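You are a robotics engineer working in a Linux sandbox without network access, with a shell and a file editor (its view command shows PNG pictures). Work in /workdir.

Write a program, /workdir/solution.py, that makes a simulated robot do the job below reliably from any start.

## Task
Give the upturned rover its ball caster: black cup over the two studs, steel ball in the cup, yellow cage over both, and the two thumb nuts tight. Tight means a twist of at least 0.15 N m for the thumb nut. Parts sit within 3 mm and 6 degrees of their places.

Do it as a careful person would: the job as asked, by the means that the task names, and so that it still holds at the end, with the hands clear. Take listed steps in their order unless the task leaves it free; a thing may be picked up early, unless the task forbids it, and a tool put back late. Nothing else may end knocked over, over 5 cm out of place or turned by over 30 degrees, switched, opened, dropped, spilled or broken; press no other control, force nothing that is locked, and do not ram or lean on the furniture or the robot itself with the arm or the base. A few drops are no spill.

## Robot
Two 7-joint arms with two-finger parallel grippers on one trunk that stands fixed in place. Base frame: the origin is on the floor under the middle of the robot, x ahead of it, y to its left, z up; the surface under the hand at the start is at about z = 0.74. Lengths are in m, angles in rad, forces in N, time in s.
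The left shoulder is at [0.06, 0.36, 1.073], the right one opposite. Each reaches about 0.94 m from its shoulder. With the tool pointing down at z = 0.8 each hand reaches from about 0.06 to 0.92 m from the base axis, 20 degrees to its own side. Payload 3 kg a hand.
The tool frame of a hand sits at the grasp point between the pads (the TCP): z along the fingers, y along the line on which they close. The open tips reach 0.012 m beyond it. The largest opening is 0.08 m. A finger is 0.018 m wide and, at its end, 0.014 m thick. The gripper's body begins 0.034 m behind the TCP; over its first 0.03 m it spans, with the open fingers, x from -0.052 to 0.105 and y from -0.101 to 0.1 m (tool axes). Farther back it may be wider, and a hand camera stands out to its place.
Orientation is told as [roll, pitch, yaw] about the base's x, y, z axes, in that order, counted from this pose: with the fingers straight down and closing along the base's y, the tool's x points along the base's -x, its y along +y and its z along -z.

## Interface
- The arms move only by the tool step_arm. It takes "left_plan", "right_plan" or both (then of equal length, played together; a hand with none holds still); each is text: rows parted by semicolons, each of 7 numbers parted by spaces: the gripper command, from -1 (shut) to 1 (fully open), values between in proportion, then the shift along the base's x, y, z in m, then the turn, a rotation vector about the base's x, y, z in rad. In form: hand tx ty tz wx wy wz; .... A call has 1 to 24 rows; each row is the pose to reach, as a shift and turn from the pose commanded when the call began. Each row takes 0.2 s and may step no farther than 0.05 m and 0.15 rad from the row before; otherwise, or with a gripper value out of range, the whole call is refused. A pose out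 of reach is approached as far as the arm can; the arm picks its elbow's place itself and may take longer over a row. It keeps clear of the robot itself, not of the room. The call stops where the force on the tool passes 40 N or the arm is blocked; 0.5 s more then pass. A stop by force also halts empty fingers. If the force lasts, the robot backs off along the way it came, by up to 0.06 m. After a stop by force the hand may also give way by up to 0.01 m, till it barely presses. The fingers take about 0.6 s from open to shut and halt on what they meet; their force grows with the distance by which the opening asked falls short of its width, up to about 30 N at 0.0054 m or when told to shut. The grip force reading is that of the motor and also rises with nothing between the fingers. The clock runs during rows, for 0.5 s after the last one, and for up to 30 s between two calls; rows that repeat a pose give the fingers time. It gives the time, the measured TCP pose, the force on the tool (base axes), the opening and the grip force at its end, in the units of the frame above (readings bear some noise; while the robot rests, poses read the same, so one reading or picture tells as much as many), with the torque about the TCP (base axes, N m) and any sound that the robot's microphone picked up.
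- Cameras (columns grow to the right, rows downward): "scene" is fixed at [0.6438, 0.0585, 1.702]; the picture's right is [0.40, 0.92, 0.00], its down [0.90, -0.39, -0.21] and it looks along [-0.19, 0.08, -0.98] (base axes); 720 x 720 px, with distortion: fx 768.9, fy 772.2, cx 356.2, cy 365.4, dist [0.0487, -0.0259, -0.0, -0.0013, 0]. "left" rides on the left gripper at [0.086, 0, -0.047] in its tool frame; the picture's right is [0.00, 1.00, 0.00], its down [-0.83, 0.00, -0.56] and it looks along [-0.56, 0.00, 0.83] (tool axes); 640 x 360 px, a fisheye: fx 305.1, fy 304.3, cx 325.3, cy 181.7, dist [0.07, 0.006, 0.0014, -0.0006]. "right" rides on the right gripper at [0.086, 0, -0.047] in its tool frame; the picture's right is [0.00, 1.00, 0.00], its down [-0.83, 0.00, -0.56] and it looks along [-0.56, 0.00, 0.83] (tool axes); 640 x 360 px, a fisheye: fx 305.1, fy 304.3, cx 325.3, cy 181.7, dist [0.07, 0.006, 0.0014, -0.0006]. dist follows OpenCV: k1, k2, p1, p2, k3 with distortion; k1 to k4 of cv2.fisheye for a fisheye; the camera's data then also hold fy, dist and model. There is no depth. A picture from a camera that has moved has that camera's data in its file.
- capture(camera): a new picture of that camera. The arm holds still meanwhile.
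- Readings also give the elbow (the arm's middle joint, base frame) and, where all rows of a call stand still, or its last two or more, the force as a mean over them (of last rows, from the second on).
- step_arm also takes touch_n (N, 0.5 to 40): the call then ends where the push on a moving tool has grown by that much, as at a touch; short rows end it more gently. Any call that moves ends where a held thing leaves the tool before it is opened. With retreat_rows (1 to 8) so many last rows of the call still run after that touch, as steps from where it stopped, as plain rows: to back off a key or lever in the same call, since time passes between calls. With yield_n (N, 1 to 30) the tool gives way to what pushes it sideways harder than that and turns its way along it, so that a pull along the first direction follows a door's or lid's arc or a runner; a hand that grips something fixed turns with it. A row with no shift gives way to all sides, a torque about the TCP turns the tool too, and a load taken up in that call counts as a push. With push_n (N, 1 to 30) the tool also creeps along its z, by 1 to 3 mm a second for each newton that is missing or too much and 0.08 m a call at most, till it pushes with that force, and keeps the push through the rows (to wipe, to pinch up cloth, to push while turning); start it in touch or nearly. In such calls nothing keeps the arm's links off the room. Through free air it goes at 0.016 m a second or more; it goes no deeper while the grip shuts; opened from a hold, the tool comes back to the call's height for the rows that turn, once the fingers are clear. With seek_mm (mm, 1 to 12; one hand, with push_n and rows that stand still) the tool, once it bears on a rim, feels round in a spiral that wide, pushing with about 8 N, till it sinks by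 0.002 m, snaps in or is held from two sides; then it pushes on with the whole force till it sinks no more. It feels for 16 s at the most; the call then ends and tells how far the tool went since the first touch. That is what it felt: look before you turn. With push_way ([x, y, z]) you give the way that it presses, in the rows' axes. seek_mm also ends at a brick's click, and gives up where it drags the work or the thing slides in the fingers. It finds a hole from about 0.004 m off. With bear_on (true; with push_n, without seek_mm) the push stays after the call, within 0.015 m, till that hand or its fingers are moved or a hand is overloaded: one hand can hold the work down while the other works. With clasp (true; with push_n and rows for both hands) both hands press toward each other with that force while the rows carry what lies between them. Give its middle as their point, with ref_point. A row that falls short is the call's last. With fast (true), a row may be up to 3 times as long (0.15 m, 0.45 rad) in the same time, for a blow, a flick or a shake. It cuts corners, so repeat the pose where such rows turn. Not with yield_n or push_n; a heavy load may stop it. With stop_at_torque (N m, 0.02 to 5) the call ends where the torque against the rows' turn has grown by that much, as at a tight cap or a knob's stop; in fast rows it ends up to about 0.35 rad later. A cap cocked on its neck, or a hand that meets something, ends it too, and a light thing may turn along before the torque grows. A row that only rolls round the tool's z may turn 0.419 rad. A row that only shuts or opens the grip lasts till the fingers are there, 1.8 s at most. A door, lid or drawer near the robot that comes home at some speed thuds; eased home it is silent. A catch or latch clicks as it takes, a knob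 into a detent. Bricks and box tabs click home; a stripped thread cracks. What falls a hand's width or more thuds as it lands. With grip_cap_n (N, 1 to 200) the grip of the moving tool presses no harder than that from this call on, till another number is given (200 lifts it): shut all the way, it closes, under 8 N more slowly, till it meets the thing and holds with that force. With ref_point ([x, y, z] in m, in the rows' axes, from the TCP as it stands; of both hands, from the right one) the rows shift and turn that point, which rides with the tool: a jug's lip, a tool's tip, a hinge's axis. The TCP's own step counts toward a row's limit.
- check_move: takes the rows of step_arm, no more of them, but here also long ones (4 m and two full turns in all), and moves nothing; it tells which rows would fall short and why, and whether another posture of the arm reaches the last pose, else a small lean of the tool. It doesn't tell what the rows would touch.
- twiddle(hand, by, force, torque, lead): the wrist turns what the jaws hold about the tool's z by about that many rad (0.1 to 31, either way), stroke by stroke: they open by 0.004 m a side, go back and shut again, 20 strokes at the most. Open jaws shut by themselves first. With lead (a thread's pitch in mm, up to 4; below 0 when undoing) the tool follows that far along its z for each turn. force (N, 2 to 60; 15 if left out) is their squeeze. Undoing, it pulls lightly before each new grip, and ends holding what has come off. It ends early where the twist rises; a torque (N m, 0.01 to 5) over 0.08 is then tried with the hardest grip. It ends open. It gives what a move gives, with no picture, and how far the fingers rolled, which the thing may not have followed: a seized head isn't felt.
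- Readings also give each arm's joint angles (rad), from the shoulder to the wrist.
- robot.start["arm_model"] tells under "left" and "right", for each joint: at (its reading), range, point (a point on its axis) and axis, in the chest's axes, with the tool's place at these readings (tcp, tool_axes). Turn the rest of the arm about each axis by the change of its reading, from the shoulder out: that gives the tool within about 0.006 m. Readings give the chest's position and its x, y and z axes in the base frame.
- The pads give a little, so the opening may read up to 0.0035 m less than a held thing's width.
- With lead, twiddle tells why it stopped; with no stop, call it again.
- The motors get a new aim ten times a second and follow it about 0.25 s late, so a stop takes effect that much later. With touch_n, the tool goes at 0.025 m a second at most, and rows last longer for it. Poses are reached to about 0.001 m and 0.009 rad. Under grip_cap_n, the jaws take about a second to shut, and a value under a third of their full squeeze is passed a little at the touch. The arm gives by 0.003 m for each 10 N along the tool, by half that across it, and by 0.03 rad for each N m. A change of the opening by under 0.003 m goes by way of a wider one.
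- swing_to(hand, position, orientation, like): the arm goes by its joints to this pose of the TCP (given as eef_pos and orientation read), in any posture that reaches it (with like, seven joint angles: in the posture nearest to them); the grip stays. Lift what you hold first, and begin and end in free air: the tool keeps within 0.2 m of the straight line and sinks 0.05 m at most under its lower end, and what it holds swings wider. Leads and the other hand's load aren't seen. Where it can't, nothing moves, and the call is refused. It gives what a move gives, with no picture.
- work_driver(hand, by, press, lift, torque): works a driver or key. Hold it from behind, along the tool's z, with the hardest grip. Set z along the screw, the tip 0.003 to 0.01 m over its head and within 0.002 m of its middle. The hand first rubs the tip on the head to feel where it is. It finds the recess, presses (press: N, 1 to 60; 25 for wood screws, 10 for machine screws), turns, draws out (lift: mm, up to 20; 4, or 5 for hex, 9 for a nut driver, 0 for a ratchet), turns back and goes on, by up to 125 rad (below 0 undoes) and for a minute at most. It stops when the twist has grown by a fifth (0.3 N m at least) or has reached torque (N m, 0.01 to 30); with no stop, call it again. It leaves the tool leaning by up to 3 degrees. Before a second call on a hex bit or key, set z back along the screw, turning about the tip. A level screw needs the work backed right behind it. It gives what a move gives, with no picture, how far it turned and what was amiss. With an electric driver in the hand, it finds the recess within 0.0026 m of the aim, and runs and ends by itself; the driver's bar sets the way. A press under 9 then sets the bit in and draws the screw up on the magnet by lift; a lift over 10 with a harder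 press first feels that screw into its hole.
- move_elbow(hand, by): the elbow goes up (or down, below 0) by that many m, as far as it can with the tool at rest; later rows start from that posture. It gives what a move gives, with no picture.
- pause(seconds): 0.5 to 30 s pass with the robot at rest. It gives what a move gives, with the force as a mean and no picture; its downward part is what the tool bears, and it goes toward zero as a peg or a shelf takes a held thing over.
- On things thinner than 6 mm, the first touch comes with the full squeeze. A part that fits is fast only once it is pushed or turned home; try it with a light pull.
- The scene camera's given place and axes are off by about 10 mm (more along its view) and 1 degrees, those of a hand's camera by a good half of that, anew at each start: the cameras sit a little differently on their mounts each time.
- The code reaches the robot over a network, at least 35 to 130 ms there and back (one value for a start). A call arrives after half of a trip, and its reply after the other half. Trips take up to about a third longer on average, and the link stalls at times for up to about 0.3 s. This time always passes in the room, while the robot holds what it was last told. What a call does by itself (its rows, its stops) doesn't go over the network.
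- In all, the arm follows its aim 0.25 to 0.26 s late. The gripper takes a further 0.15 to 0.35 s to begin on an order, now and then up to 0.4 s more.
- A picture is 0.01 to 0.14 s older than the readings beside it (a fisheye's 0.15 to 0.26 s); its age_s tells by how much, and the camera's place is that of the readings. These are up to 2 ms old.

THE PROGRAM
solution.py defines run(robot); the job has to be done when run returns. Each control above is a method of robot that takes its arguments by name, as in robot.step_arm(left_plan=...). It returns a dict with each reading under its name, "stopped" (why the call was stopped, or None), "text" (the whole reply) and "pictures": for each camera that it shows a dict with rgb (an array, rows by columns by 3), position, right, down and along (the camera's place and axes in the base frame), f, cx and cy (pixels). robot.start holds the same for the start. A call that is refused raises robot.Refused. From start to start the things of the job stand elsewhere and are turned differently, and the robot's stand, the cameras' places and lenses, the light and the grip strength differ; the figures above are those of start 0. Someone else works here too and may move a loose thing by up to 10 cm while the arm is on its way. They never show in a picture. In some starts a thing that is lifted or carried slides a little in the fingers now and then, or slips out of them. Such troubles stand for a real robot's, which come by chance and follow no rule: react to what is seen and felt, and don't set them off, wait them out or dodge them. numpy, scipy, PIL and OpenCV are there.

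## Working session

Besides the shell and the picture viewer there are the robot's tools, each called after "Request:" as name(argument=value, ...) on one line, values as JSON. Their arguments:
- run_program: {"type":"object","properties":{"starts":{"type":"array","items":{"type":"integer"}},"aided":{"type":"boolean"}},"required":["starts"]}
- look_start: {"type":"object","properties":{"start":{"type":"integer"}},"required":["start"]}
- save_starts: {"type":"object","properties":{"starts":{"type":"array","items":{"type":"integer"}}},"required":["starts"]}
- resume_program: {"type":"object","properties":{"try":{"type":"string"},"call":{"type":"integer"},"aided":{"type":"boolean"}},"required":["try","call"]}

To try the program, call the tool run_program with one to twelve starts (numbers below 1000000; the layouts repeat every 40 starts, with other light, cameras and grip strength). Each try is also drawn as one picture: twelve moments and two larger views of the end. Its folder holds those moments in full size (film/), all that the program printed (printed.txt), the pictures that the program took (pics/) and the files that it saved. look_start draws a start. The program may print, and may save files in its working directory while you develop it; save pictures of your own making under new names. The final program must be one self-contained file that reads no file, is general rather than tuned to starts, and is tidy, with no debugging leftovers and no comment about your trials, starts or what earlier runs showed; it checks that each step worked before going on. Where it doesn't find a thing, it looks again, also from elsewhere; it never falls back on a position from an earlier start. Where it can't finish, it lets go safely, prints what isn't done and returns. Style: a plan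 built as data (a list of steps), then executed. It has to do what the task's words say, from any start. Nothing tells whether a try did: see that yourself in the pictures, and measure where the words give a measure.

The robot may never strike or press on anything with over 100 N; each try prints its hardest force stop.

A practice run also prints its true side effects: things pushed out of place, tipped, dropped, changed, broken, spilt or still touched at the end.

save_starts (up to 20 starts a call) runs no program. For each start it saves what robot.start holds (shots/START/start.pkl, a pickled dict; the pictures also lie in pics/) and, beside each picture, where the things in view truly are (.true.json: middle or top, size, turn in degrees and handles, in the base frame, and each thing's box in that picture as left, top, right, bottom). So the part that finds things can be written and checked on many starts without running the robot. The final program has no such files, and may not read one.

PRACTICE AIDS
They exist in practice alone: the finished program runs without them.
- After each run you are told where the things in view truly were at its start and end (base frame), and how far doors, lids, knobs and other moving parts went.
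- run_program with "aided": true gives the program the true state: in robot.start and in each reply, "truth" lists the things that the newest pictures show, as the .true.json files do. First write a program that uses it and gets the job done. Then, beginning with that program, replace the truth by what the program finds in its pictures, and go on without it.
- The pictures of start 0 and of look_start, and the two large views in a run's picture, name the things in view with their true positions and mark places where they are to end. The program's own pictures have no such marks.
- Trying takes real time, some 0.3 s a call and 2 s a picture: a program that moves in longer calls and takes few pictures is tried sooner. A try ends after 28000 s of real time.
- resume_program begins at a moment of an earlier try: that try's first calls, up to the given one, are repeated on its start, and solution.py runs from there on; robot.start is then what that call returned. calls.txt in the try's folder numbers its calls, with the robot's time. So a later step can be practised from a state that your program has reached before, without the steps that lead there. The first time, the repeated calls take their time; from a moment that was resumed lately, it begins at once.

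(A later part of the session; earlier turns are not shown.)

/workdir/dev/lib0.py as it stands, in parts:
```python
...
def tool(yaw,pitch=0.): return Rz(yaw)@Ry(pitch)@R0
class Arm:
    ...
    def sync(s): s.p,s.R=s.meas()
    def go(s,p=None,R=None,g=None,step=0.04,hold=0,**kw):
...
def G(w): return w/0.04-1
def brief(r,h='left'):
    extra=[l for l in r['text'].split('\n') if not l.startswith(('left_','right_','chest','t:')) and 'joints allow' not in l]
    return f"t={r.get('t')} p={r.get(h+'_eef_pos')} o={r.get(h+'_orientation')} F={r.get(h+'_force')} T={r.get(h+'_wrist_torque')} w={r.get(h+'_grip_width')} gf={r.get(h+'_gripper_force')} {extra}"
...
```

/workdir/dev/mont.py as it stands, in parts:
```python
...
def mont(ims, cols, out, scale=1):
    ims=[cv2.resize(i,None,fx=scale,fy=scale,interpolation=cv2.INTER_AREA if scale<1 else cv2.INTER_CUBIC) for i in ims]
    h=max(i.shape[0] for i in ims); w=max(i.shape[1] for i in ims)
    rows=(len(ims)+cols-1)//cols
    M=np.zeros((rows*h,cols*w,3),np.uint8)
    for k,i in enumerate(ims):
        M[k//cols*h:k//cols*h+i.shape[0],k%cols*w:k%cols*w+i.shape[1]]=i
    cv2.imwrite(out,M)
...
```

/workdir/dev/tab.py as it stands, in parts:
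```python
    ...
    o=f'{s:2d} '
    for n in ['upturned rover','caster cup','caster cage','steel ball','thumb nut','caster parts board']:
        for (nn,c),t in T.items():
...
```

```bash
cd /workdir; cut -c1-330 runs/006_start0/printed.txt | grep -v '^left_\|^right_\|^chest' | sed "s/the commanded pose now.*//; s/upturned //; s/caster //g; s/, ('thumb nut', \[0.524.*//" | head -90;  python3 - <<'E'
import pickle,sys,cv2
sys.path.insert(0,'dev'); from mont import mont
S=pickle.load(open('runs/006_start0/shots.pkl','rb'))
ims=[]
for i in [1,4,5,6,8,11,12,13,15,18,19,20,22,24,25,26]:
    s=S[i]; im=s[1]['rgb'][:,80:560,::-1].copy(); cv2.putText(im,f'{i} {s[0]}',(5,20),0,.6,(0,255,0),2); ims.append(im)
mont(ims,4,'dev/m1.png')
E
```

```text
  err [-0.4 -0.6  0. ] [0. 0. 0.]
  err [0.1 0.2 0.1] [0. 0. 0.]
pre cup t=11.2 p=[0.6377, 0.3492, 0.7647] o=[0.0, 0.0, 0.0] F=[0.0, 0.5, 0.8] T=[-0.01, 0.01, 0.0] w=0.0499 gf=0.1 [] [ 0.0853 -0.0006 -0.0477]
     [('rover', [0.606, 0.011, 0.787], -80.0, 0), ('cup', [0.638, 0.35, 0.757], -90.0, 0), ('steel ball', [0.719, 0.167, 0.753], -4.0, 0), ('cage', [0.548, 0.35, 0.763], -90.0, 0), ('thumb nut', [0.483, 0.36, 0.746], -106.0, 0)
grip cup t=14.3 p=[0.6382, 0.3491, 0.7649] o=[0.0, -0.002, 0.0] F=[0.2, 0.2, -0.5] T=[-0.04, 0.0, -0.03] w=0.0296 gf=30.1 [] [ 0.0853 -0.0006 -0.0478]
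     [('rover', [0.606, 0.011, 0.787], -80.0, 0), ('cup', [0.638, 0.349, 0.757], -90.0, 0), ('steel ball', [0.719, 0.167, 0.753], -4.0, 0), ('cage', [0.548, 0.35, 0.763], -90.0, 0), ('thumb nut', [0.483, 0.36, 0.746], -106.0, 0)
lifted t=16.9 p=[0.6383, 0.3489, 0.8802] o=[0.0, -0.002, 0.0] F=[0.4, -0.1, -0.9] T=[0.0, 0.01, -0.02] w=0.0295 gf=29.5 [] [ 0.0854 -0.0007 -0.0475]
     [('rover', [0.606, 0.011, 0.787], -80.0, 0), ('cup', [0.638, 0.349, 0.872], -90.0, 0), ('steel ball', [0.719, 0.167, 0.753], -4.0, 0), ('cage', [0.548, 0.35, 0.763], -90.0, 0), ('thumb nut', [0.483, 0.36, 0.746], -106.0, 0)
over t=21.4 p=[0.5514, 0.0009, 0.8881] o=[-0.005, -0.002, 0.183] F=[0.6, -0.7, -0.9] T=[0.03, 0.01, 0.0] w=0.0295 gf=29.1 [] [ 0.0854 -0.0006 -0.0475]
     [('rover', [0.606, 0.011, 0.787], -80.0, 0), ('cup', [0.551, 0.001, 0.88], -79.0, 0), ('steel ball', [0.719, 0.167, 0.753], -4.0, 0), ('cage', [0.548, 0.35, 0.763], -90.0, 0), ('thumb nut', [0.483, 0.36, 0.746], -106.0, 0)
  err [ 0.  -0.4  0.8] [ 4.6  2.9 -2.3]
  err [ 0.1  0.7 -0.4] [-6.9 -1.2  5.7]
  err [-0.4 -0.6 -0.3] [ 0.9 -4.9 -2.3]
hover t=29.0 p=[0.5516, 0.0005, 0.8383] o=[0.0, 0.005, 0.183] F=[-0.1, -0.1, -1.2] T=[0.0, 0.02, 0.0] w=0.0295 gf=29.9 [] [ 0.0854 -0.0006 -0.0475]
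     [('rover', [0.606, 0.011, 0.787], -80.0, 0), ('cup', [0.551, 0.0, 0.83], -79.0, 0), ('steel ball', [0.719, 0.167, 0.753], -4.0, 0), ('cage', [0.548, 0.35, 0.763], -90.0, 0), ('thumb nut', [0.483, 0.36, 0.746], -106.0, 0)
stopped stopped in row 7 (left hand): the force on the tool changed by as much as was asked; 
down t=31.2 p=[0.5515, -0.0001, 0.81] o=[0.0, 0.005, 0.183] F=[-0.8, 0.1, -0.2] T=[0.0, 0.01, -0.01] w=0.0295 gf=29.8 ["stopped in row 7 (left hand): the force on the tool changed by as much as was asked; 
down t=32.4 p=[0.5516, -0.0001, 0.81] o=[0.0, 0.005, 0.183] F=[-0.6, -0.1, -1.1] T=[0.01, -0.02, 0.02] w=0.0295 gf=30.4 [] [ 0.0855 -0.0003 -0.0476]
     [('rover', [0.606, 0.011, 0.787], -80.0, 0), ('cup', [0.551, 0.0, 0.802], -79.0, 0), ('steel ball', [0.719, 0.167, 0.753], -4.0, 0), ('cage', [0.548, 0.35, 0.763], -90.0, 0), ('thumb nut', [0.483, 0.36, 0.746], -106.0, 0)
done t=36.3 p=[0.5508, 0.0007, 0.8607] o=[-0.002, 0.003, 0.183] F=[0.0, 0.0, -1.0] T=[0.0, -0.02, 0.0] w=0.0497 gf=0.1 [] [ 0.0852 -0.0004 -0.0476]
     [('rover', [0.606, 0.011, 0.787], -80.0, 0), ('cup', [0.551, 0.0, 0.802], -79.0, 0), ('steel ball', [0.719, 0.167, 0.753], -4.0, 0), ('cage', [0.548, 0.35, 0.763], -90.0, 0), ('thumb nut', [0.483, 0.36, 0.746], -106.0, 0)
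  err [ 0.  -1.4 -0.4] [0. 2. 0.]
  err [-0.1  0.1 -0.1] [0. 2. 0.]
pre ball t=45.4 p=[0.7192, 0.1663, 0.7582] o=[0.0, -0.002, 0.0] F=[-0.6, -0.5, 0.8] T=[-0.03, 0.02, -0.01] w=0.0395 gf=0.1 [] [ 0.0853 -0.0003 -0.0471]
     [('rover', [0.606, 0.011, 0.787], -80.0, 0), ('cup', [0.551, 0.0, 0.802], -79.0, 0), ('steel ball', [0.719, 0.167, 0.753], -4.0, 0), ('cage', [0.548, 0.35, 0.763], -90.0, 0), ('thumb nut', [0.483, 0.36, 0.746], -106.0, 0)
grip ball t=48.0 p=[0.7192, 0.1664, 0.7581] o=[0.0, -0.002, 0.0] F=[0.5, 0.8, 0.2] T=[0.05, -0.01, 0.02] w=0.024 gf=30.3 [] [ 0.0853 -0.0004 -0.0471]
     [('rover', [0.606, 0.011, 0.787], -80.0, 0), ('cup', [0.551, 0.0, 0.802], -79.0, 0), ('steel ball', [0.719, 0.166, 0.753], -4.0, 1), ('cage', [0.548, 0.35, 0.763], -90.0, 0), ('thumb nut', [0.483, 0.36, 0.746], -106.0, 0)
lifted t=50.5 p=[0.7183, 0.1667, 0.8803] o=[0.0, -0.002, 0.0] F=[-0.8, -0.3, 0.1] T=[0.01, 0.02, 0.01] w=0.024 gf=30.1 [] [ 0.0851 -0.0005 -0.0472]
     [('rover', [0.606, 0.011, 0.787], -80.0, 0), ('cup', [0.551, 0.0, 0.802], -79.0, 0), ('steel ball', [0.718, 0.167, 0.875], -4.0, 1), ('cage', [0.548, 0.35, 0.763], -90.0, 0), ('thumb nut', [0.483, 0.36, 0.746], -106.0, 0)
over t=53.5 p=[0.5517, 0.0005, 0.8901] o=[0.0, 0.0, 0.176] F=[0.2, 0.5, -1.4] T=[0.0, 0.0, -0.01] w=0.024 gf=29.6 [] [ 0.0857 -0.0004 -0.0472]
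     [('rover', [0.606, 0.011, 0.787], -80.0, 0), ('cup', [0.551, 0.0, 0.802], -79.0, 0), ('steel ball', [0.551, 0.001, 0.885], 7.0, 1), ('cage', [0.548, 0.35, 0.763], -90.0, 0), ('thumb nut', [0.483, 0.36, 0.746], -106.0, 0)
  err [ 0.  -0.2 -0.5] [ 1.6  2.3 -4.3]
  err [-0.1 -0.2 -0.3] [1.6 2.3 3.7]
  err [-0.1 -0.2  0.4] [1.6 2.3 3.7]
hover t=60.4 p=[0.5513, 0.0001, 0.8553] o=[-0.002, -0.002, 0.177] F=[-0.4, -0.1, 0.3] T=[0.0, -0.01, -0.01] w=0.024 gf=30.6 [] [ 0.0853 -0.0007 -0.0475]
     [('rover', [0.606, 0.011, 0.787], -80.0, 0), ('cup', [0.551, 0.0, 0.802], -79.0, 0), ('steel ball', [0.551, 0.0, 0.85], 7.0, 1), ('cage', [0.548, 0.35, 0.763], -90.0, 0), ('thumb nut', [0.483, 0.36, 0.746], -106.0, 0)
stopped stopped in row 7 (left hand): the force on the tool changed by as much as was asked; 
down t=62.7 p=[0.5514, -0.0003, 0.8274] o=[-0.002, -0.002, 0.177] F=[0.6, 0.2, 0.1] T=[0.03, 0.0, 0.01] w=0.024 gf=30.1 ["stopped in row 7 (left hand): the force on the tool changed by as much as was asked; 
down t=63.8 p=[0.5514, -0.0003, 0.8274] o=[-0.002, -0.002, 0.177] F=[-0.6, -0.4, 1.0] T=[0.02, 0.0, 0.04] w=0.024 gf=30.5 [] [ 0.0853 -0.0004 -0.0474]
     [('rover', [0.606, 0.011, 0.787], -80.0, 0), ('cup', [0.551, 0.0, 0.802], -79.0, 0), ('steel ball', [0.551, 0.0, 0.822], 7.0, 1), ('cage', [0.548, 0.35, 0.763], -90.0, 0), ('thumb nut', [0.483, 0.36, 0.746], -106.0, 0)
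done t=67.8 p=[0.5506, 0.0003, 0.8775] o=[-0.002, -0.002, 0.185] F=[0.2, -0.8, -0.5] T=[0.02, -0.04, -0.01] w=0.04 gf=0.1 [] [ 0.0854 -0.0006 -0.0473]
     [('rover', [0.606, 0.011, 0.787], -80.0, 0), ('cup', [0.551, 0.0, 0.802], -79.0, 0), ('steel ball', [0.551, 0.0, 0.822], 7.0, 1), ('cage', [0.548, 0.35, 0.763], -90.0, 0), ('thumb nut', [0.483, 0.36, 0.746], -106.0, 0)
  err [ 0.  -1.  -0.4] [ 0.  0. -5.]
  err [0.  0.5 0.4] [0. 0. 4.]
pre cage t=77.5 p=[0.5479, 0.3487, 0.7681] o=[0.0, 0.0, -0.004] F=[-0.1, 0.7, -0.9] T=[-0.04, 0.01, 0.05] w=0.0553 gf=0.0 [] [ 0.0853 -0.0005 -0.0473]
     [('rover', [0.606, 0.011, 0.787], -80.0, 0), ('cup', [0.551, 0.0, 0.802], -79.0, 0), ('steel ball', [0.551, 0.0, 0.822], 7.0, 1), ('cage', [0.548, 0.35, 0.763], -90.0, 0), ('thumb nut', [0.483, 0.36, 0.746], -106.0, 0)
grip cage t=80.0 p=[0.5479, 0.3487, 0.7681] o=[0.002, 0.0, -0.004] F=[-0.3, -0.1, 0.7] T=[0.02, 0.0, -0.01] w=0.0385 gf=30.6 [] [ 0.0853 -0.0005 -0.0474]
     [('rover', [0.606, 0.011, 0.787], -80.0, 0), ('cup', [0.551, 0.0, 0.802], -79.0, 0), ('steel ball', [0.551, 0.0, 0.822], 7.0, 1), ('cage', [0.548, 0.349, 0.763], -90.0, 0), ('thumb nut', [0.483, 0.36, 0.746], -106.0, 0)
lifted t=82.4 p=[0.5481, 0.3494, 0.8802] o=[0.003, 0.004, -0.003] F=[0.2, -0.1, -1.3] T=[0.03, -0.01, 0.02] w=0.0385 gf=30.0 [] [ 0.0852 -0.0009 -0.0475]
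     [('rover', [0.606, 0.011, 0.787], -80.0, 0), ('cup', [0.551, 0.0, 0.802], -79.0, 0), ('steel ball', [0.551, 0.0, 0.822], 7.0, 1), ('cage', [0.548, 0.349, 0.875], -90.0, 0), ('thumb nut', [0.483, 0.36, 0.746], -106.0, 0)
over t=86.0 p=[0.5503, 0.0002, 0.8904] o=[0.004, 0.004, 0.18] F=[-0.2, 0.4, -0.4] T=[0.04, -0.02, 0.02] w=0.0385 gf=29.7 [] [ 0.0856 -0.0004 -0.0476]
     [('rover', [0.606, 0.011, 0.787], -80.0, 0), ('cup', [0.551, 0.0, 0.802], -79.0, 0), ('steel ball', [0.551, 0.0, 0.822], 7.0, 1), ('cage', [0.55, 0.0, 0.885], -80.0, 0), ('thumb nut', [0.483, 0.36, 0.746], -106.0, 0)
  err [0.6 0.  0.2] [-3.2 -4.7  0.7]
  err [ 0.7 -0.1  0.3] [-0.7  3.9 -7.3]
  err [-0.3  0.1 -0.6] [-0.7  3.9  0.7]
hover t=92.8 p=[0.5515, -0.0002, 0.8476] o=[0.0, -0.004, 0.18] F=[0.6, -0.1, -1.3] T=[0.02, 0.02, -0.01] w=0.0385 gf=29.3 [] [ 0.0856 -0.0006 -0.0473]
     [('rover', [0.606, 0.011, 0.787], -80.0, 0), ('cup', [0.551, 0.0, 0.802], -79.0, 0), ('steel ball', [0.551, 0.0, 0.822], 7.0, 1), ('cage', [0.552, 0.0, 0.842], -80.0, 0), ('thumb nut', [0.483, 0.36, 0.746], -106.0, 0)
stopped stopped in row 4 (left hand): the force on the tool changed by as much as was asked; 
down t=94.3 p=[0.5515, 0.0001, 0.8366] o=[0.0, -0.004, 0.18] F=[0.2, -0.6, -0.7] T=[0.0, -0.02, -0.02] w=0.0385 gf=30.3 ["stopped in row 4 (left hand): the force on the tool changed by as much as was asked; 
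down t=95.4 p=[0.5516, -0.0, 0.8364] o=[0.0, -0.004, 0.18] F=[0.8, 0.5, 0.3] T=[0.01, 0.0, -0.02] w=0.0385 gf=29.4 [] [ 0.0856 -0.0009 -0.0474]
     [('rover', [0.606, 0.01, 0.787], -80.0, 0), ('cup', [0.551, 0.0, 0.802], -79.0, 0), ('steel ball', [0.551, 0.0, 0.822], 7.0, 1), ('cage', [0.552, 0.0, 0.831], -80.0, 0), ('thumb nut', [0.483, 0.36, 0.746], -106.0, 0)
done t=99.3 p=[0.5515, -0.0004, 0.8861] o=[0.003, 0.003, 0.179] F=[-0.7, -0.5, -1.3] T=[-0.01, 0.0, 0.02] w=0.0546 gf=0.1 [] [ 0.0853 -0.0006 -0.0476]
     [('rover', [0.606, 0.01, 0.787], -80.0, 0), ('cup', [0.551, 0.0, 0.802], -79.0, 0), ('steel ball', [0.551, 0.0, 0.822], 7.0, 1), ('cage', [0.551, 0.0, 0.814], -80.0, 0), ('thumb nut', [0.483, 0.36, 0.746], -106.0, 0)
  err [ 0.2 -0.6 -0.2] [-2. -5.  4.]
  err [-0.7 -0.1 -0.4] [-2. -5. -5.]
pre nut t=109.4 p=[0.4843, 0.3595, 0.754] o=[0.002, 0.005, 0.005] F=[0.4, 0.0, -0.5] T=[0.0, 0.02, 0.0] w=0.0396 gf=0.1 [] [ 0.0854 -0.0007 -0.0472]
     [('rover', [0.606, 0.01, 0.787], -80.0, 0), ('cup', [0.551, 0.0, 0.802], -79.0, 0), ('steel ball', [0.551, 0.0, 0.822], 7.0, 1), ('cage', [0.551, 0.0, 0.814], -80.0, 0), ('thumb nut', [0.483, 0.36, 0.746], -106.0, 0)
grip nut t=112.2 p=[0.4843, 0.3595, 0.754] o=[0.002, 0.005, 0.005] F=[-0.3, 0.1, 0.4] T=[0.0, -0.01, -0.02] w=0.0245 gf=29.8 [] [ 0.0854 -0.0007 -0.0472]
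     [('rover', [0.606, 0.01, 0.787], -80.0, 0), ('cup', [0.551, 0.0, 0.802], -79.0, 0), ('steel ball', [0.551, 0.0, 0.822], 7.0, 1), ('cage', [0.551, 0.0, 0.814], -80.0, 0), ('thumb nut', [0.483, 0.359, 0.747], -107.0, 0)
lifted t=114.8 p=[0.4838, 0.3606, 0.8789] o=[0.002, 0.005, 0.005] F=[0.2, -0.1, -0.6] T=[0.02, 0.0, 0.01] w=0.0245 gf=29.9 [] [ 0.0852 -0.0004 -0.0474]
     [('rover', [0.606, 0.01, 0.787], -80.0, 0), ('cup', [0.551, 0.0, 0.802], -79.0, 0), ('steel ball', [0.551, 0.0, 0.822], 7.0, 1), ('cage', [0.551, 0.0, 0.814], -80.0, 0), ('thumb nut', [0.482, 0.361, 0.872], -107.0, 0)
  err [ 0.5 -0.5  0.5] [6.5 3.2 3.7]
  err [-0.6  0.9 -0.4] [ 0.   0.  -5.3]
  err [ 0.1 -0.6 -0.2] [0.  0.  3.7]
hover t=126.3 p=[0.5605, -0.0506, 0.8322] o=[0.0, 0.0, 1.747] F=[-0.6, 0.0, -0.5] T=[-0.01, 0.03, 0.01] w=0.0245 gf=29.8 [] [ 0.0864 -0.0004 -0.0476]
     [('rover', [0.606, 0.01, 0.787], -80.0, 0), ('cup', [0.551, 0.0, 0.802], -79.0, 0), ('steel ball', [0.551, 0.0, 0.822], 7.0, 1), ('cage', [0.551, 0.0, 0.814], -80.0, 0), ('thumb nut', [0.561, -0.052, 0.825], -7.0, 1)
stopped stopped in row 4 (left hand): the force on the tool changed by as much as was asked; 
down t=127.7 p=[0.5603, -0.0508, 0.827] o=[0.0, 0.0, 1.747] F=[-0.8, 0.4, -0.5] T=[0.0, 0.03, -0.02] w=0.0245 gf=29.7 ["stopped in row 4 (left hand): the force on the tool changed by as much as was asked; 
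down t=128.9 p=[0.5604, -0.0508, 0.827] o=[0.0, 0.0, 1.747] F=[0.0, -0.2, 0.3] T=[-0.02, -0.01, 0.0] w=0.0245 gf=30.0 [] [ 0.0862 -0.0001 -0.0474]
     [('rover', [0.606, 0.01, 0.787], -80.0, 0), ('cup', [0.551, 0.0, 0.802], -79.0, 0), ('steel ball', [0.551, 0.0, 0.822], 7.0, 1), ('cage', [0.551, 0.0, 0.814], -80.0, 0), ('thumb nut', [0.561, -0.052, 0.82], -7.0, 1)
t: 148.2
fingers rolled: 6.283
strokes: 3
tw t=149.3 p=[0.559, -0.0514, 0.8274] o=[-0.001, -0.003, -1.395] F=[0.3, -0.1, 0.2] T=[0.0, 0.01, -0.04] w=0.0385 gf=0.0 [] [ 0.0853  0.0001 -0.0471]
     [('rover', [0.605, 0.01, 0.787], -80.0, 0), ('cup', [0.549, 0.001, 0.802], -80.0, 0), ('steel ball', [0.549, 0.001, 0.822], 6.0, 1), ('cage', [0.549, 0.001, 0.814], -80.0, 0), ('thumb nut', [0.559, -0.05, 0.814], -8.0, 0)
```

View /workdir/dev/m1.png

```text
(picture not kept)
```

```bash
cd /workdir; tail -8 runs/006_start0/calls.txt; cat dev/lib0.py > solution.py; cat >> solution.py <<'E'
def run(robot):
    L=Arm(robot,'left'); L.g=G(0.0385)
    def snap(tag):
        L.last=robot.pause(seconds=0.6)
        r=robot.capture(camera='left')
        print('    ',[(x['name'][-4:],x['centre'],x['yaw'],x['tilt']) for x in r['truth'] if x['name'] in('upturned rover','caster cage','thumb nut')][:3])
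    L.go([0.5592,-0.0503,0.8215],step=0.003); snap('')
    for by in [1.5,3.0,6.28,12.6,31,31]:
        L.last=robot.twiddle(hand='left',by=by,lead=1.0,torque=0.2); print(by,brief(L.last)); snap('tw')
        if L.last['stopped']: break
E
```

```text
122 126.3 s pause
123 126.4 s capture
124 127.7 s step_arm
125 128.9 s pause
126 129.0 s capture
127 148.2 s twiddle
128 149.3 s pause
129 149.4 s capture
```

Request:
resume_program(try="006_start0", call=128, aided=true)

```text
start 0: the program ran to its end; ended at 216 s after 21 calls; force stops 0; side effects: none; picture: runs/007_start0/film.png
truly, at the start (base frame, m): upturned rover middle [0.606, 0.011, 0.787], turned -80.0 degrees; caster cup middle [0.638, 0.35, 0.757], turned -90.0 degrees; steel ball middle [0.719, 0.167, 0.753], turned -4.0 degrees; caster cage middle [0.548, 0.35, 0.763], turned -90.0 degrees; thumb nut middle [0.483, 0.36, 0.746], turned -106.0 degrees; thumb nut middle [0.524, 0.154, 0.746], turned -86.0 degrees; caster parts board middle [0.59, 0.31, 0.745], turned -90.0 degrees; model wheel middle [0.794, -0.05, 0.755], turned -58.0 degrees; nine-hole beam middle [0.76, -0.21, 0.745], turned -28.0 degrees; wheels tray middle [0.82, -0.05, 0.76], turned -90.0 degrees; model wheel middle [0.846, -0.11, 0.755], turned -62.0 degrees
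truly, at the end (base frame, m): upturned rover middle [0.582, 0.016, 0.787], turned -88.0 degrees; caster cup middle [0.525, 0.014, 0.802], turned -89.0 degrees; steel ball middle [0.525, 0.014, 0.822], turned -1.0 degrees; caster cage middle [0.525, 0.014, 0.814], turned -88.0 degrees; thumb nut middle [0.527, -0.038, 0.814], turned 179.0 degrees; thumb nut middle [0.524, 0.154, 0.746], turned -86.0 degrees; model wheel middle [0.794, -0.05, 0.755], turned -58.0 degrees; nine-hole beam middle [0.76, -0.21, 0.745], turned -28.0 degrees; wheels tray middle [0.82, -0.05, 0.76], turned -90.0 degrees; thirty-six-tooth gear middle [0.78, 0.111, 0.747], turned -78.0 degrees; model wheel middle [0.846, 0.01, 0.755], turned -52.0 degrees; model wheel middle [0.846, -0.11, 0.755], turned -62.0 degrees; twenty-four-tooth gear middle [0.78, 0.17, 0.747], turned -50.0 degrees; gears tray middle [0.81, 0.17, 0.76], turned -90.0 degrees; thirty-six-tooth gear middle [0.79, -0.29, 0.743], turned -90.0 degrees; forty-tooth gear middle [0.78, 0.229, 0.747], turned -126.0 degrees
truly, parts that move: main mouse second button slides from 0 (shut) to 1 (open) mm: -0 at the start, -0 to -0 on the way, -0 at the end
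     [('over', [0.605, 0.01, 0.787], -80.0, 0), ('cage', [0.549, 0.001, 0.814], -80.0, 0), (' nut', [0.559, -0.05, 0.814], -8.0, 0)]
1.5 t=159.0 p=[0.5582, -0.0523, 0.8219] o=[0.004, -0.002, -2.892] F=[-0.5, -2.9, 1.8] T=[0.09, 0.02, 0.04] w=0.038 gf=0.1 ['fingers rolled: 1.501', 'strokes: 2']
     [('over', [0.604, 0.011, 0.787], -81.0, 0), ('cage', [0.548, 0.003, 0.814], -81.0, 0), (' nut', [0.557, -0.049, 0.814], -95.0, 0)]
3.0 t=202.1 p=[0.5569, -0.05, 0.8329] o=[0.005, -0.005, -2.361] F=[0.0, -0.2, 0.3] T=[-0.01, 0.02, -0.01] w=0.0 gf=17.3 ['fingers rolled: 1.571', 'strokes: 2', 'stopped: the grip shut on nothing']
     [('over', [0.582, 0.016, 0.787], -88.0, 0), ('cage', [0.525, 0.014, 0.814], -88.0, 0), (' nut', [0.527, -0.038, 0.814], 179.0, 0)]
6.28 t=205.4 p=[0.5569, -0.05, 0.8328] o=[0.005, -0.005, -2.361] F=[0.8, -0.8, 0.0] T=[0.02, 0.02, -0.03] w=0.0 gf=17.4 ['fingers rolled: 0.0', 'strokes: 0', 'stopped: the jaws are shut, and hold nothing']
     [('over', [0.582, 0.016, 0.787], -88.0, 0), ('cage', [0.525, 0.014, 0.814], -88.0, 0), (' nut', [0.527, -0.038, 0.814], 179.0, 0)]
12.6 t=208.7 p=[0.5569, -0.05, 0.8329] o=[0.005, -0.005, -2.361] F=[-0.8, 0.3, -0.1] T=[0.0, -0.01, 0.0] w=0.0 gf=17.5 ['fingers rolled: 0.0', 'strokes: 0', 'stopped: the jaws are shut, and hold nothing']
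     [('over', [0.582, 0.016, 0.787], -88.0, 0), ('cage', [0.525, 0.014, 0.814], -88.0, 0), (' nut', [0.527, -0.038, 0.814], 179.0, 0)]
31 t=211.9 p=[0.5569, -0.05, 0.8329] o=[0.005, -0.005, -2.361] F=[0.9, -0.9, 0.1] T=[-0.03, -0.01, 0.01] w=0.0 gf=17.4 ['fingers rolled: 0.0', 'strokes: 0', 'stopped: the jaws are shut, and hold nothing']
     [('over', [0.582, 0.016, 0.787], -88.0, 0), ('cage', [0.525, 0.014, 0.814], -88.0, 0), (' nut', [0.527, -0.038, 0.814], 179.0, 0)]
31 t=215.2 p=[0.5569, -0.05, 0.8328] o=[0.005, -0.005, -2.361] F=[0.0, -0.1, 0.0] T=[0.02, 0.0, 0.01] w=0.0 gf=16.9 ['fingers rolled: 0.0', 'strokes: 0', 'stopped: the jaws are shut, and hold nothing']
     [('over', [0.582, 0.016, 0.787], -88.0, 0), ('cage', [0.525, 0.014, 0.814], -88.0, 0), (' nut', [0.527, -0.038, 0.814], 179.0, 0)]
```

View /workdir/runs/007_start0/film.png

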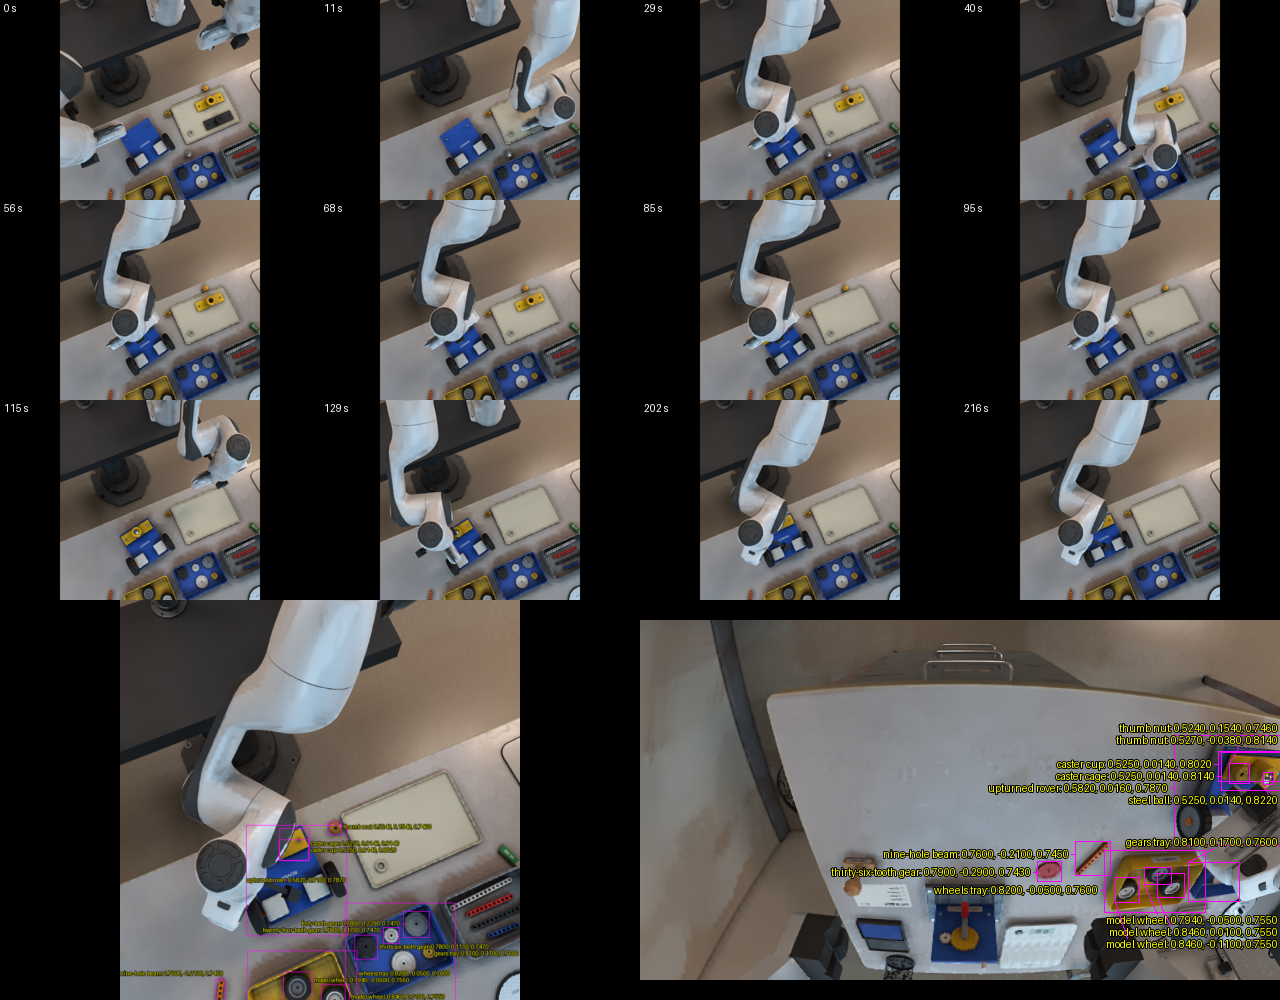

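```bash
cd /workdir; cat >> dev/lib0.py <<'E'
def rows(A,poses,**kw):
    txt=';'.join(' '.join('%.5f'%v for v in [g,*(np.array(p)-A.p),*Rot.from_matrix(R@A.R.T).as_rotvec()]) for g,p,R in poses)
    A.last=A.r.step_arm(**{A.h+'_plan':txt},**kw); A.g,A.p,A.R=poses[-1][0],np.array(poses[-1][1]),poses[-1][2]
    if A.last['stopped']: A.sync()
    return A.last
def tr(r): return [(x['name'][-4:],x['centre'],x['yaw'],x['tilt']) for x in r['truth'] if x['name'] in('upturned rover','caster cup','caster cage','thumb nut')][:5]
E
cat dev/lib0.py > solution.py; cat >> solution.py <<'E'
def run(robot):
    L=Arm(robot,'left'); L.g=G(0.0385)
    p=[0.5592,-0.0503,0.8165]; y0=-1.395
    L.go(p,step=0.003); L.go(p,tool(y0+.785),G(0.032))
    n=0
    for k in range(34):
        t=time.time()
        rows(L,[(-1,p,tool(y0+.785))])
        w=L.last['left_grip_width']
        r=rows(L,[(-1,p,tool(y0+.785-1.57*i/8)) for i in range(1,9)],stop_at_torque=0.3)
        print(k,w,brief(r))
        if r['stopped'] or abs(r['left_wrist_torque'][2])>0.1:
            n+=1
            for i in range(3): print('   ',brief(robot.pause(seconds=0.5)))
        R=L.R
        rows(L,[(G(0.032),p,R)]); L.go(p,tool(y0+.785))
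        if k%4==0 or n: print('     ',tr(robot.capture(camera='left')),time.time()-t)
        if n>=2: break
E
```

```text
(no output)
```

Request:
resume_program(try="006_start0", call=128, aided=true)

```text
start 0: the program ran to its end; ended at 344 s after 116 calls; force stops 0; side effects: none; picture: runs/008_start0/film.png
truly, at the start (base frame, m): upturned rover middle [0.606, 0.011, 0.787], turned -80.0 degrees; caster cup middle [0.638, 0.35, 0.757], turned -90.0 degrees; steel ball middle [0.719, 0.167, 0.753], turned -4.0 degrees; caster cage middle [0.548, 0.35, 0.763], turned -90.0 degrees; thumb nut middle [0.483, 0.36, 0.746], turned -106.0 degrees; thumb nut middle [0.524, 0.154, 0.746], turned -86.0 degrees; caster parts board middle [0.59, 0.31, 0.745], turned -90.0 degrees; model wheel middle [0.794, -0.05, 0.755], turned -58.0 degrees; nine-hole beam middle [0.76, -0.21, 0.745], turned -28.0 degrees; wheels tray middle [0.82, -0.05, 0.76], turned -90.0 degrees; model wheel middle [0.846, -0.11, 0.755], turned -62.0 degrees
truly, at the end (base frame, m): upturned rover middle [0.605, 0.011, 0.787], turned -81.0 degrees; caster cup middle [0.55, 0.002, 0.802], turned -81.0 degrees; steel ball middle [0.55, 0.002, 0.822], turned 6.0 degrees; caster cage middle [0.55, 0.002, 0.814], turned -81.0 degrees; thumb nut middle [0.559, -0.05, 0.808], turned 19.0 degrees; thumb nut middle [0.524, 0.154, 0.746], turned -86.0 degrees; model wheel middle [0.794, -0.05, 0.755], turned -58.0 degrees; nine-hole beam middle [0.76, -0.21, 0.745], turned -28.0 degrees; wheels tray middle [0.82, -0.05, 0.76], turned -90.0 degrees; thirty-six-tooth gear middle [0.78, 0.111, 0.747], turned -78.0 degrees; model wheel middle [0.846, -0.11, 0.755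], turned -62.0 degrees; model wheel middle [0.846, 0.01, 0.755], turned -52.0 degrees; twenty-four-tooth gear middle [0.78, 0.17, 0.747], turned -50.0 degrees; gears tray middle [0.81, 0.17, 0.76], turned -90.0 degrees; thirty-six-tooth gear middle [0.79, -0.29, 0.743], turned -90.0 degrees; forty-tooth gear middle [0.78, 0.229, 0.747], turned -126.0 degrees
, -0.03] w=0.0253 gf=29.7 []
19 0.0246 t=300.3 p=[0.5586, -0.0499, 0.8164] o=[0.002, 0.0, -2.184] F=[-2.9, 1.5, 1.2] T=[-0.06, 0.01, 0.04] w=0.0241 gf=29.7 []
20 0.0251 t=307.9 p=[0.5583, -0.05, 0.8165] o=[0.0, -0.002, -2.191] F=[-3.4, -0.5, -0.6] T=[0.01, -0.06, -0.01] w=0.0251 gf=29.9 []
      [('over', [0.605, 0.011, 0.787], -81.0, 0), (' cup', [0.55, 0.002, 0.802], -80.0, 0), ('cage', [0.55, 0.002, 0.814], -80.0, 0), (' nut', [0.559, -0.05, 0.809], -105.0, 0), (' nut', [0.524, 0.154, 0.746], -86.0, 0)] 10.141347885131836
21 0.0242 t=315.2 p=[0.5581, -0.0504, 0.8163] o=[0.003, -0.002, -2.189] F=[-3.0, -0.8, 0.8] T=[-0.01, -0.06, 0.05] w=0.0242 gf=30.0 []
22 0.0255 t=322.9 p=[0.5582, -0.0504, 0.8169] o=[0.0, 0.0, -2.189] F=[-2.8, -0.3, 1.0] T=[0.02, -0.08, -0.03] w=0.0255 gf=30.2 []
23 0.0245 t=330.2 p=[0.5586, -0.0503, 0.8161] o=[0.0, 0.0, -1.522] F=[-0.1, 0.5, -0.2] T=[-0.01, 0.24, -0.15] w=0.0246 gf=30.1 ['stopped in row 6 (left hand): the torque grew by the amount asked; the commanded pose is now the measured one']
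    t=331.2 p=[0.5586, -0.0503, 0.8161] o=[0.0, 0.002, -1.517] F=[0.9, 0.7, 0.0] T=[0.06, 0.25, 0.0] w=0.0245 gf=29.8 []
    t=332.3 p=[0.5587, -0.0503, 0.8161] o=[0.0, 0.002, -1.515] F=[0.6, 0.6, 0.5] T=[0.04, -0.19, -0.03] w=0.0245 gf=29.9 []
    t=333.3 p=[0.5586, -0.0504, 0.8161] o=[0.0, 0.002, -1.515] F=[0.2, 2.6, 1.3] T=[-0.01, 0.25, 0.0] w=0.0245 gf=30.5 []
      [('over', [0.605, 0.011, 0.787], -81.0, 0), (' cup', [0.55, 0.001, 0.802], -80.0, 0), ('cage', [0.55, 0.001, 0.814], -80.0, 0), (' nut', [0.559, -0.05, 0.808], 21.0, 0), (' nut', [0.524, 0.154, 0.746], -86.0, 0)] 12.322422504425049
24 0.0254 t=338.9 p=[0.5594, -0.0508, 0.8165] o=[0.0, -0.002, -0.962] F=[-0.8, 0.3, -0.4] T=[0.01, -0.13, -0.02] w=0.0245 gf=29.7 ['stopped in row 3 (left hand): the torque grew by the amount asked; the commanded pose is now the measured one']
    t=339.9 p=[0.5594, -0.0508, 0.8165] o=[0.0, -0.002, -0.96] F=[0.2, -0.2, 0.4] T=[0.1, -0.08, 0.18] w=0.0244 gf=29.8 []
    t=340.9 p=[0.5594, -0.0508, 0.8165] o=[-0.002, -0.002, -0.96] F=[0.2, -0.7, -0.1] T=[0.06, 0.08, 0.1] w=0.0244 gf=30.5 []
    t=342.0 p=[0.5594, -0.0508, 0.8165] o=[-0.002, -0.002, -0.96] F=[0.6, -0.2, -0.2] T=[0.09, -0.13, 0.11] w=0.0244 gf=30.5 []
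      [('over', [0.605, 0.011, 0.787], -81.0, 0), (' cup', [0.55, 0.002, 0.802], -81.0, 0), ('cage', [0.55, 0.002, 0.814], -81.0, 0), (' nut', [0.559, -0.05, 0.808], 19.0, 0), (' nut', [0.524, 0.154, 0.746], -86.0, 0)] 8.301250696182251
```

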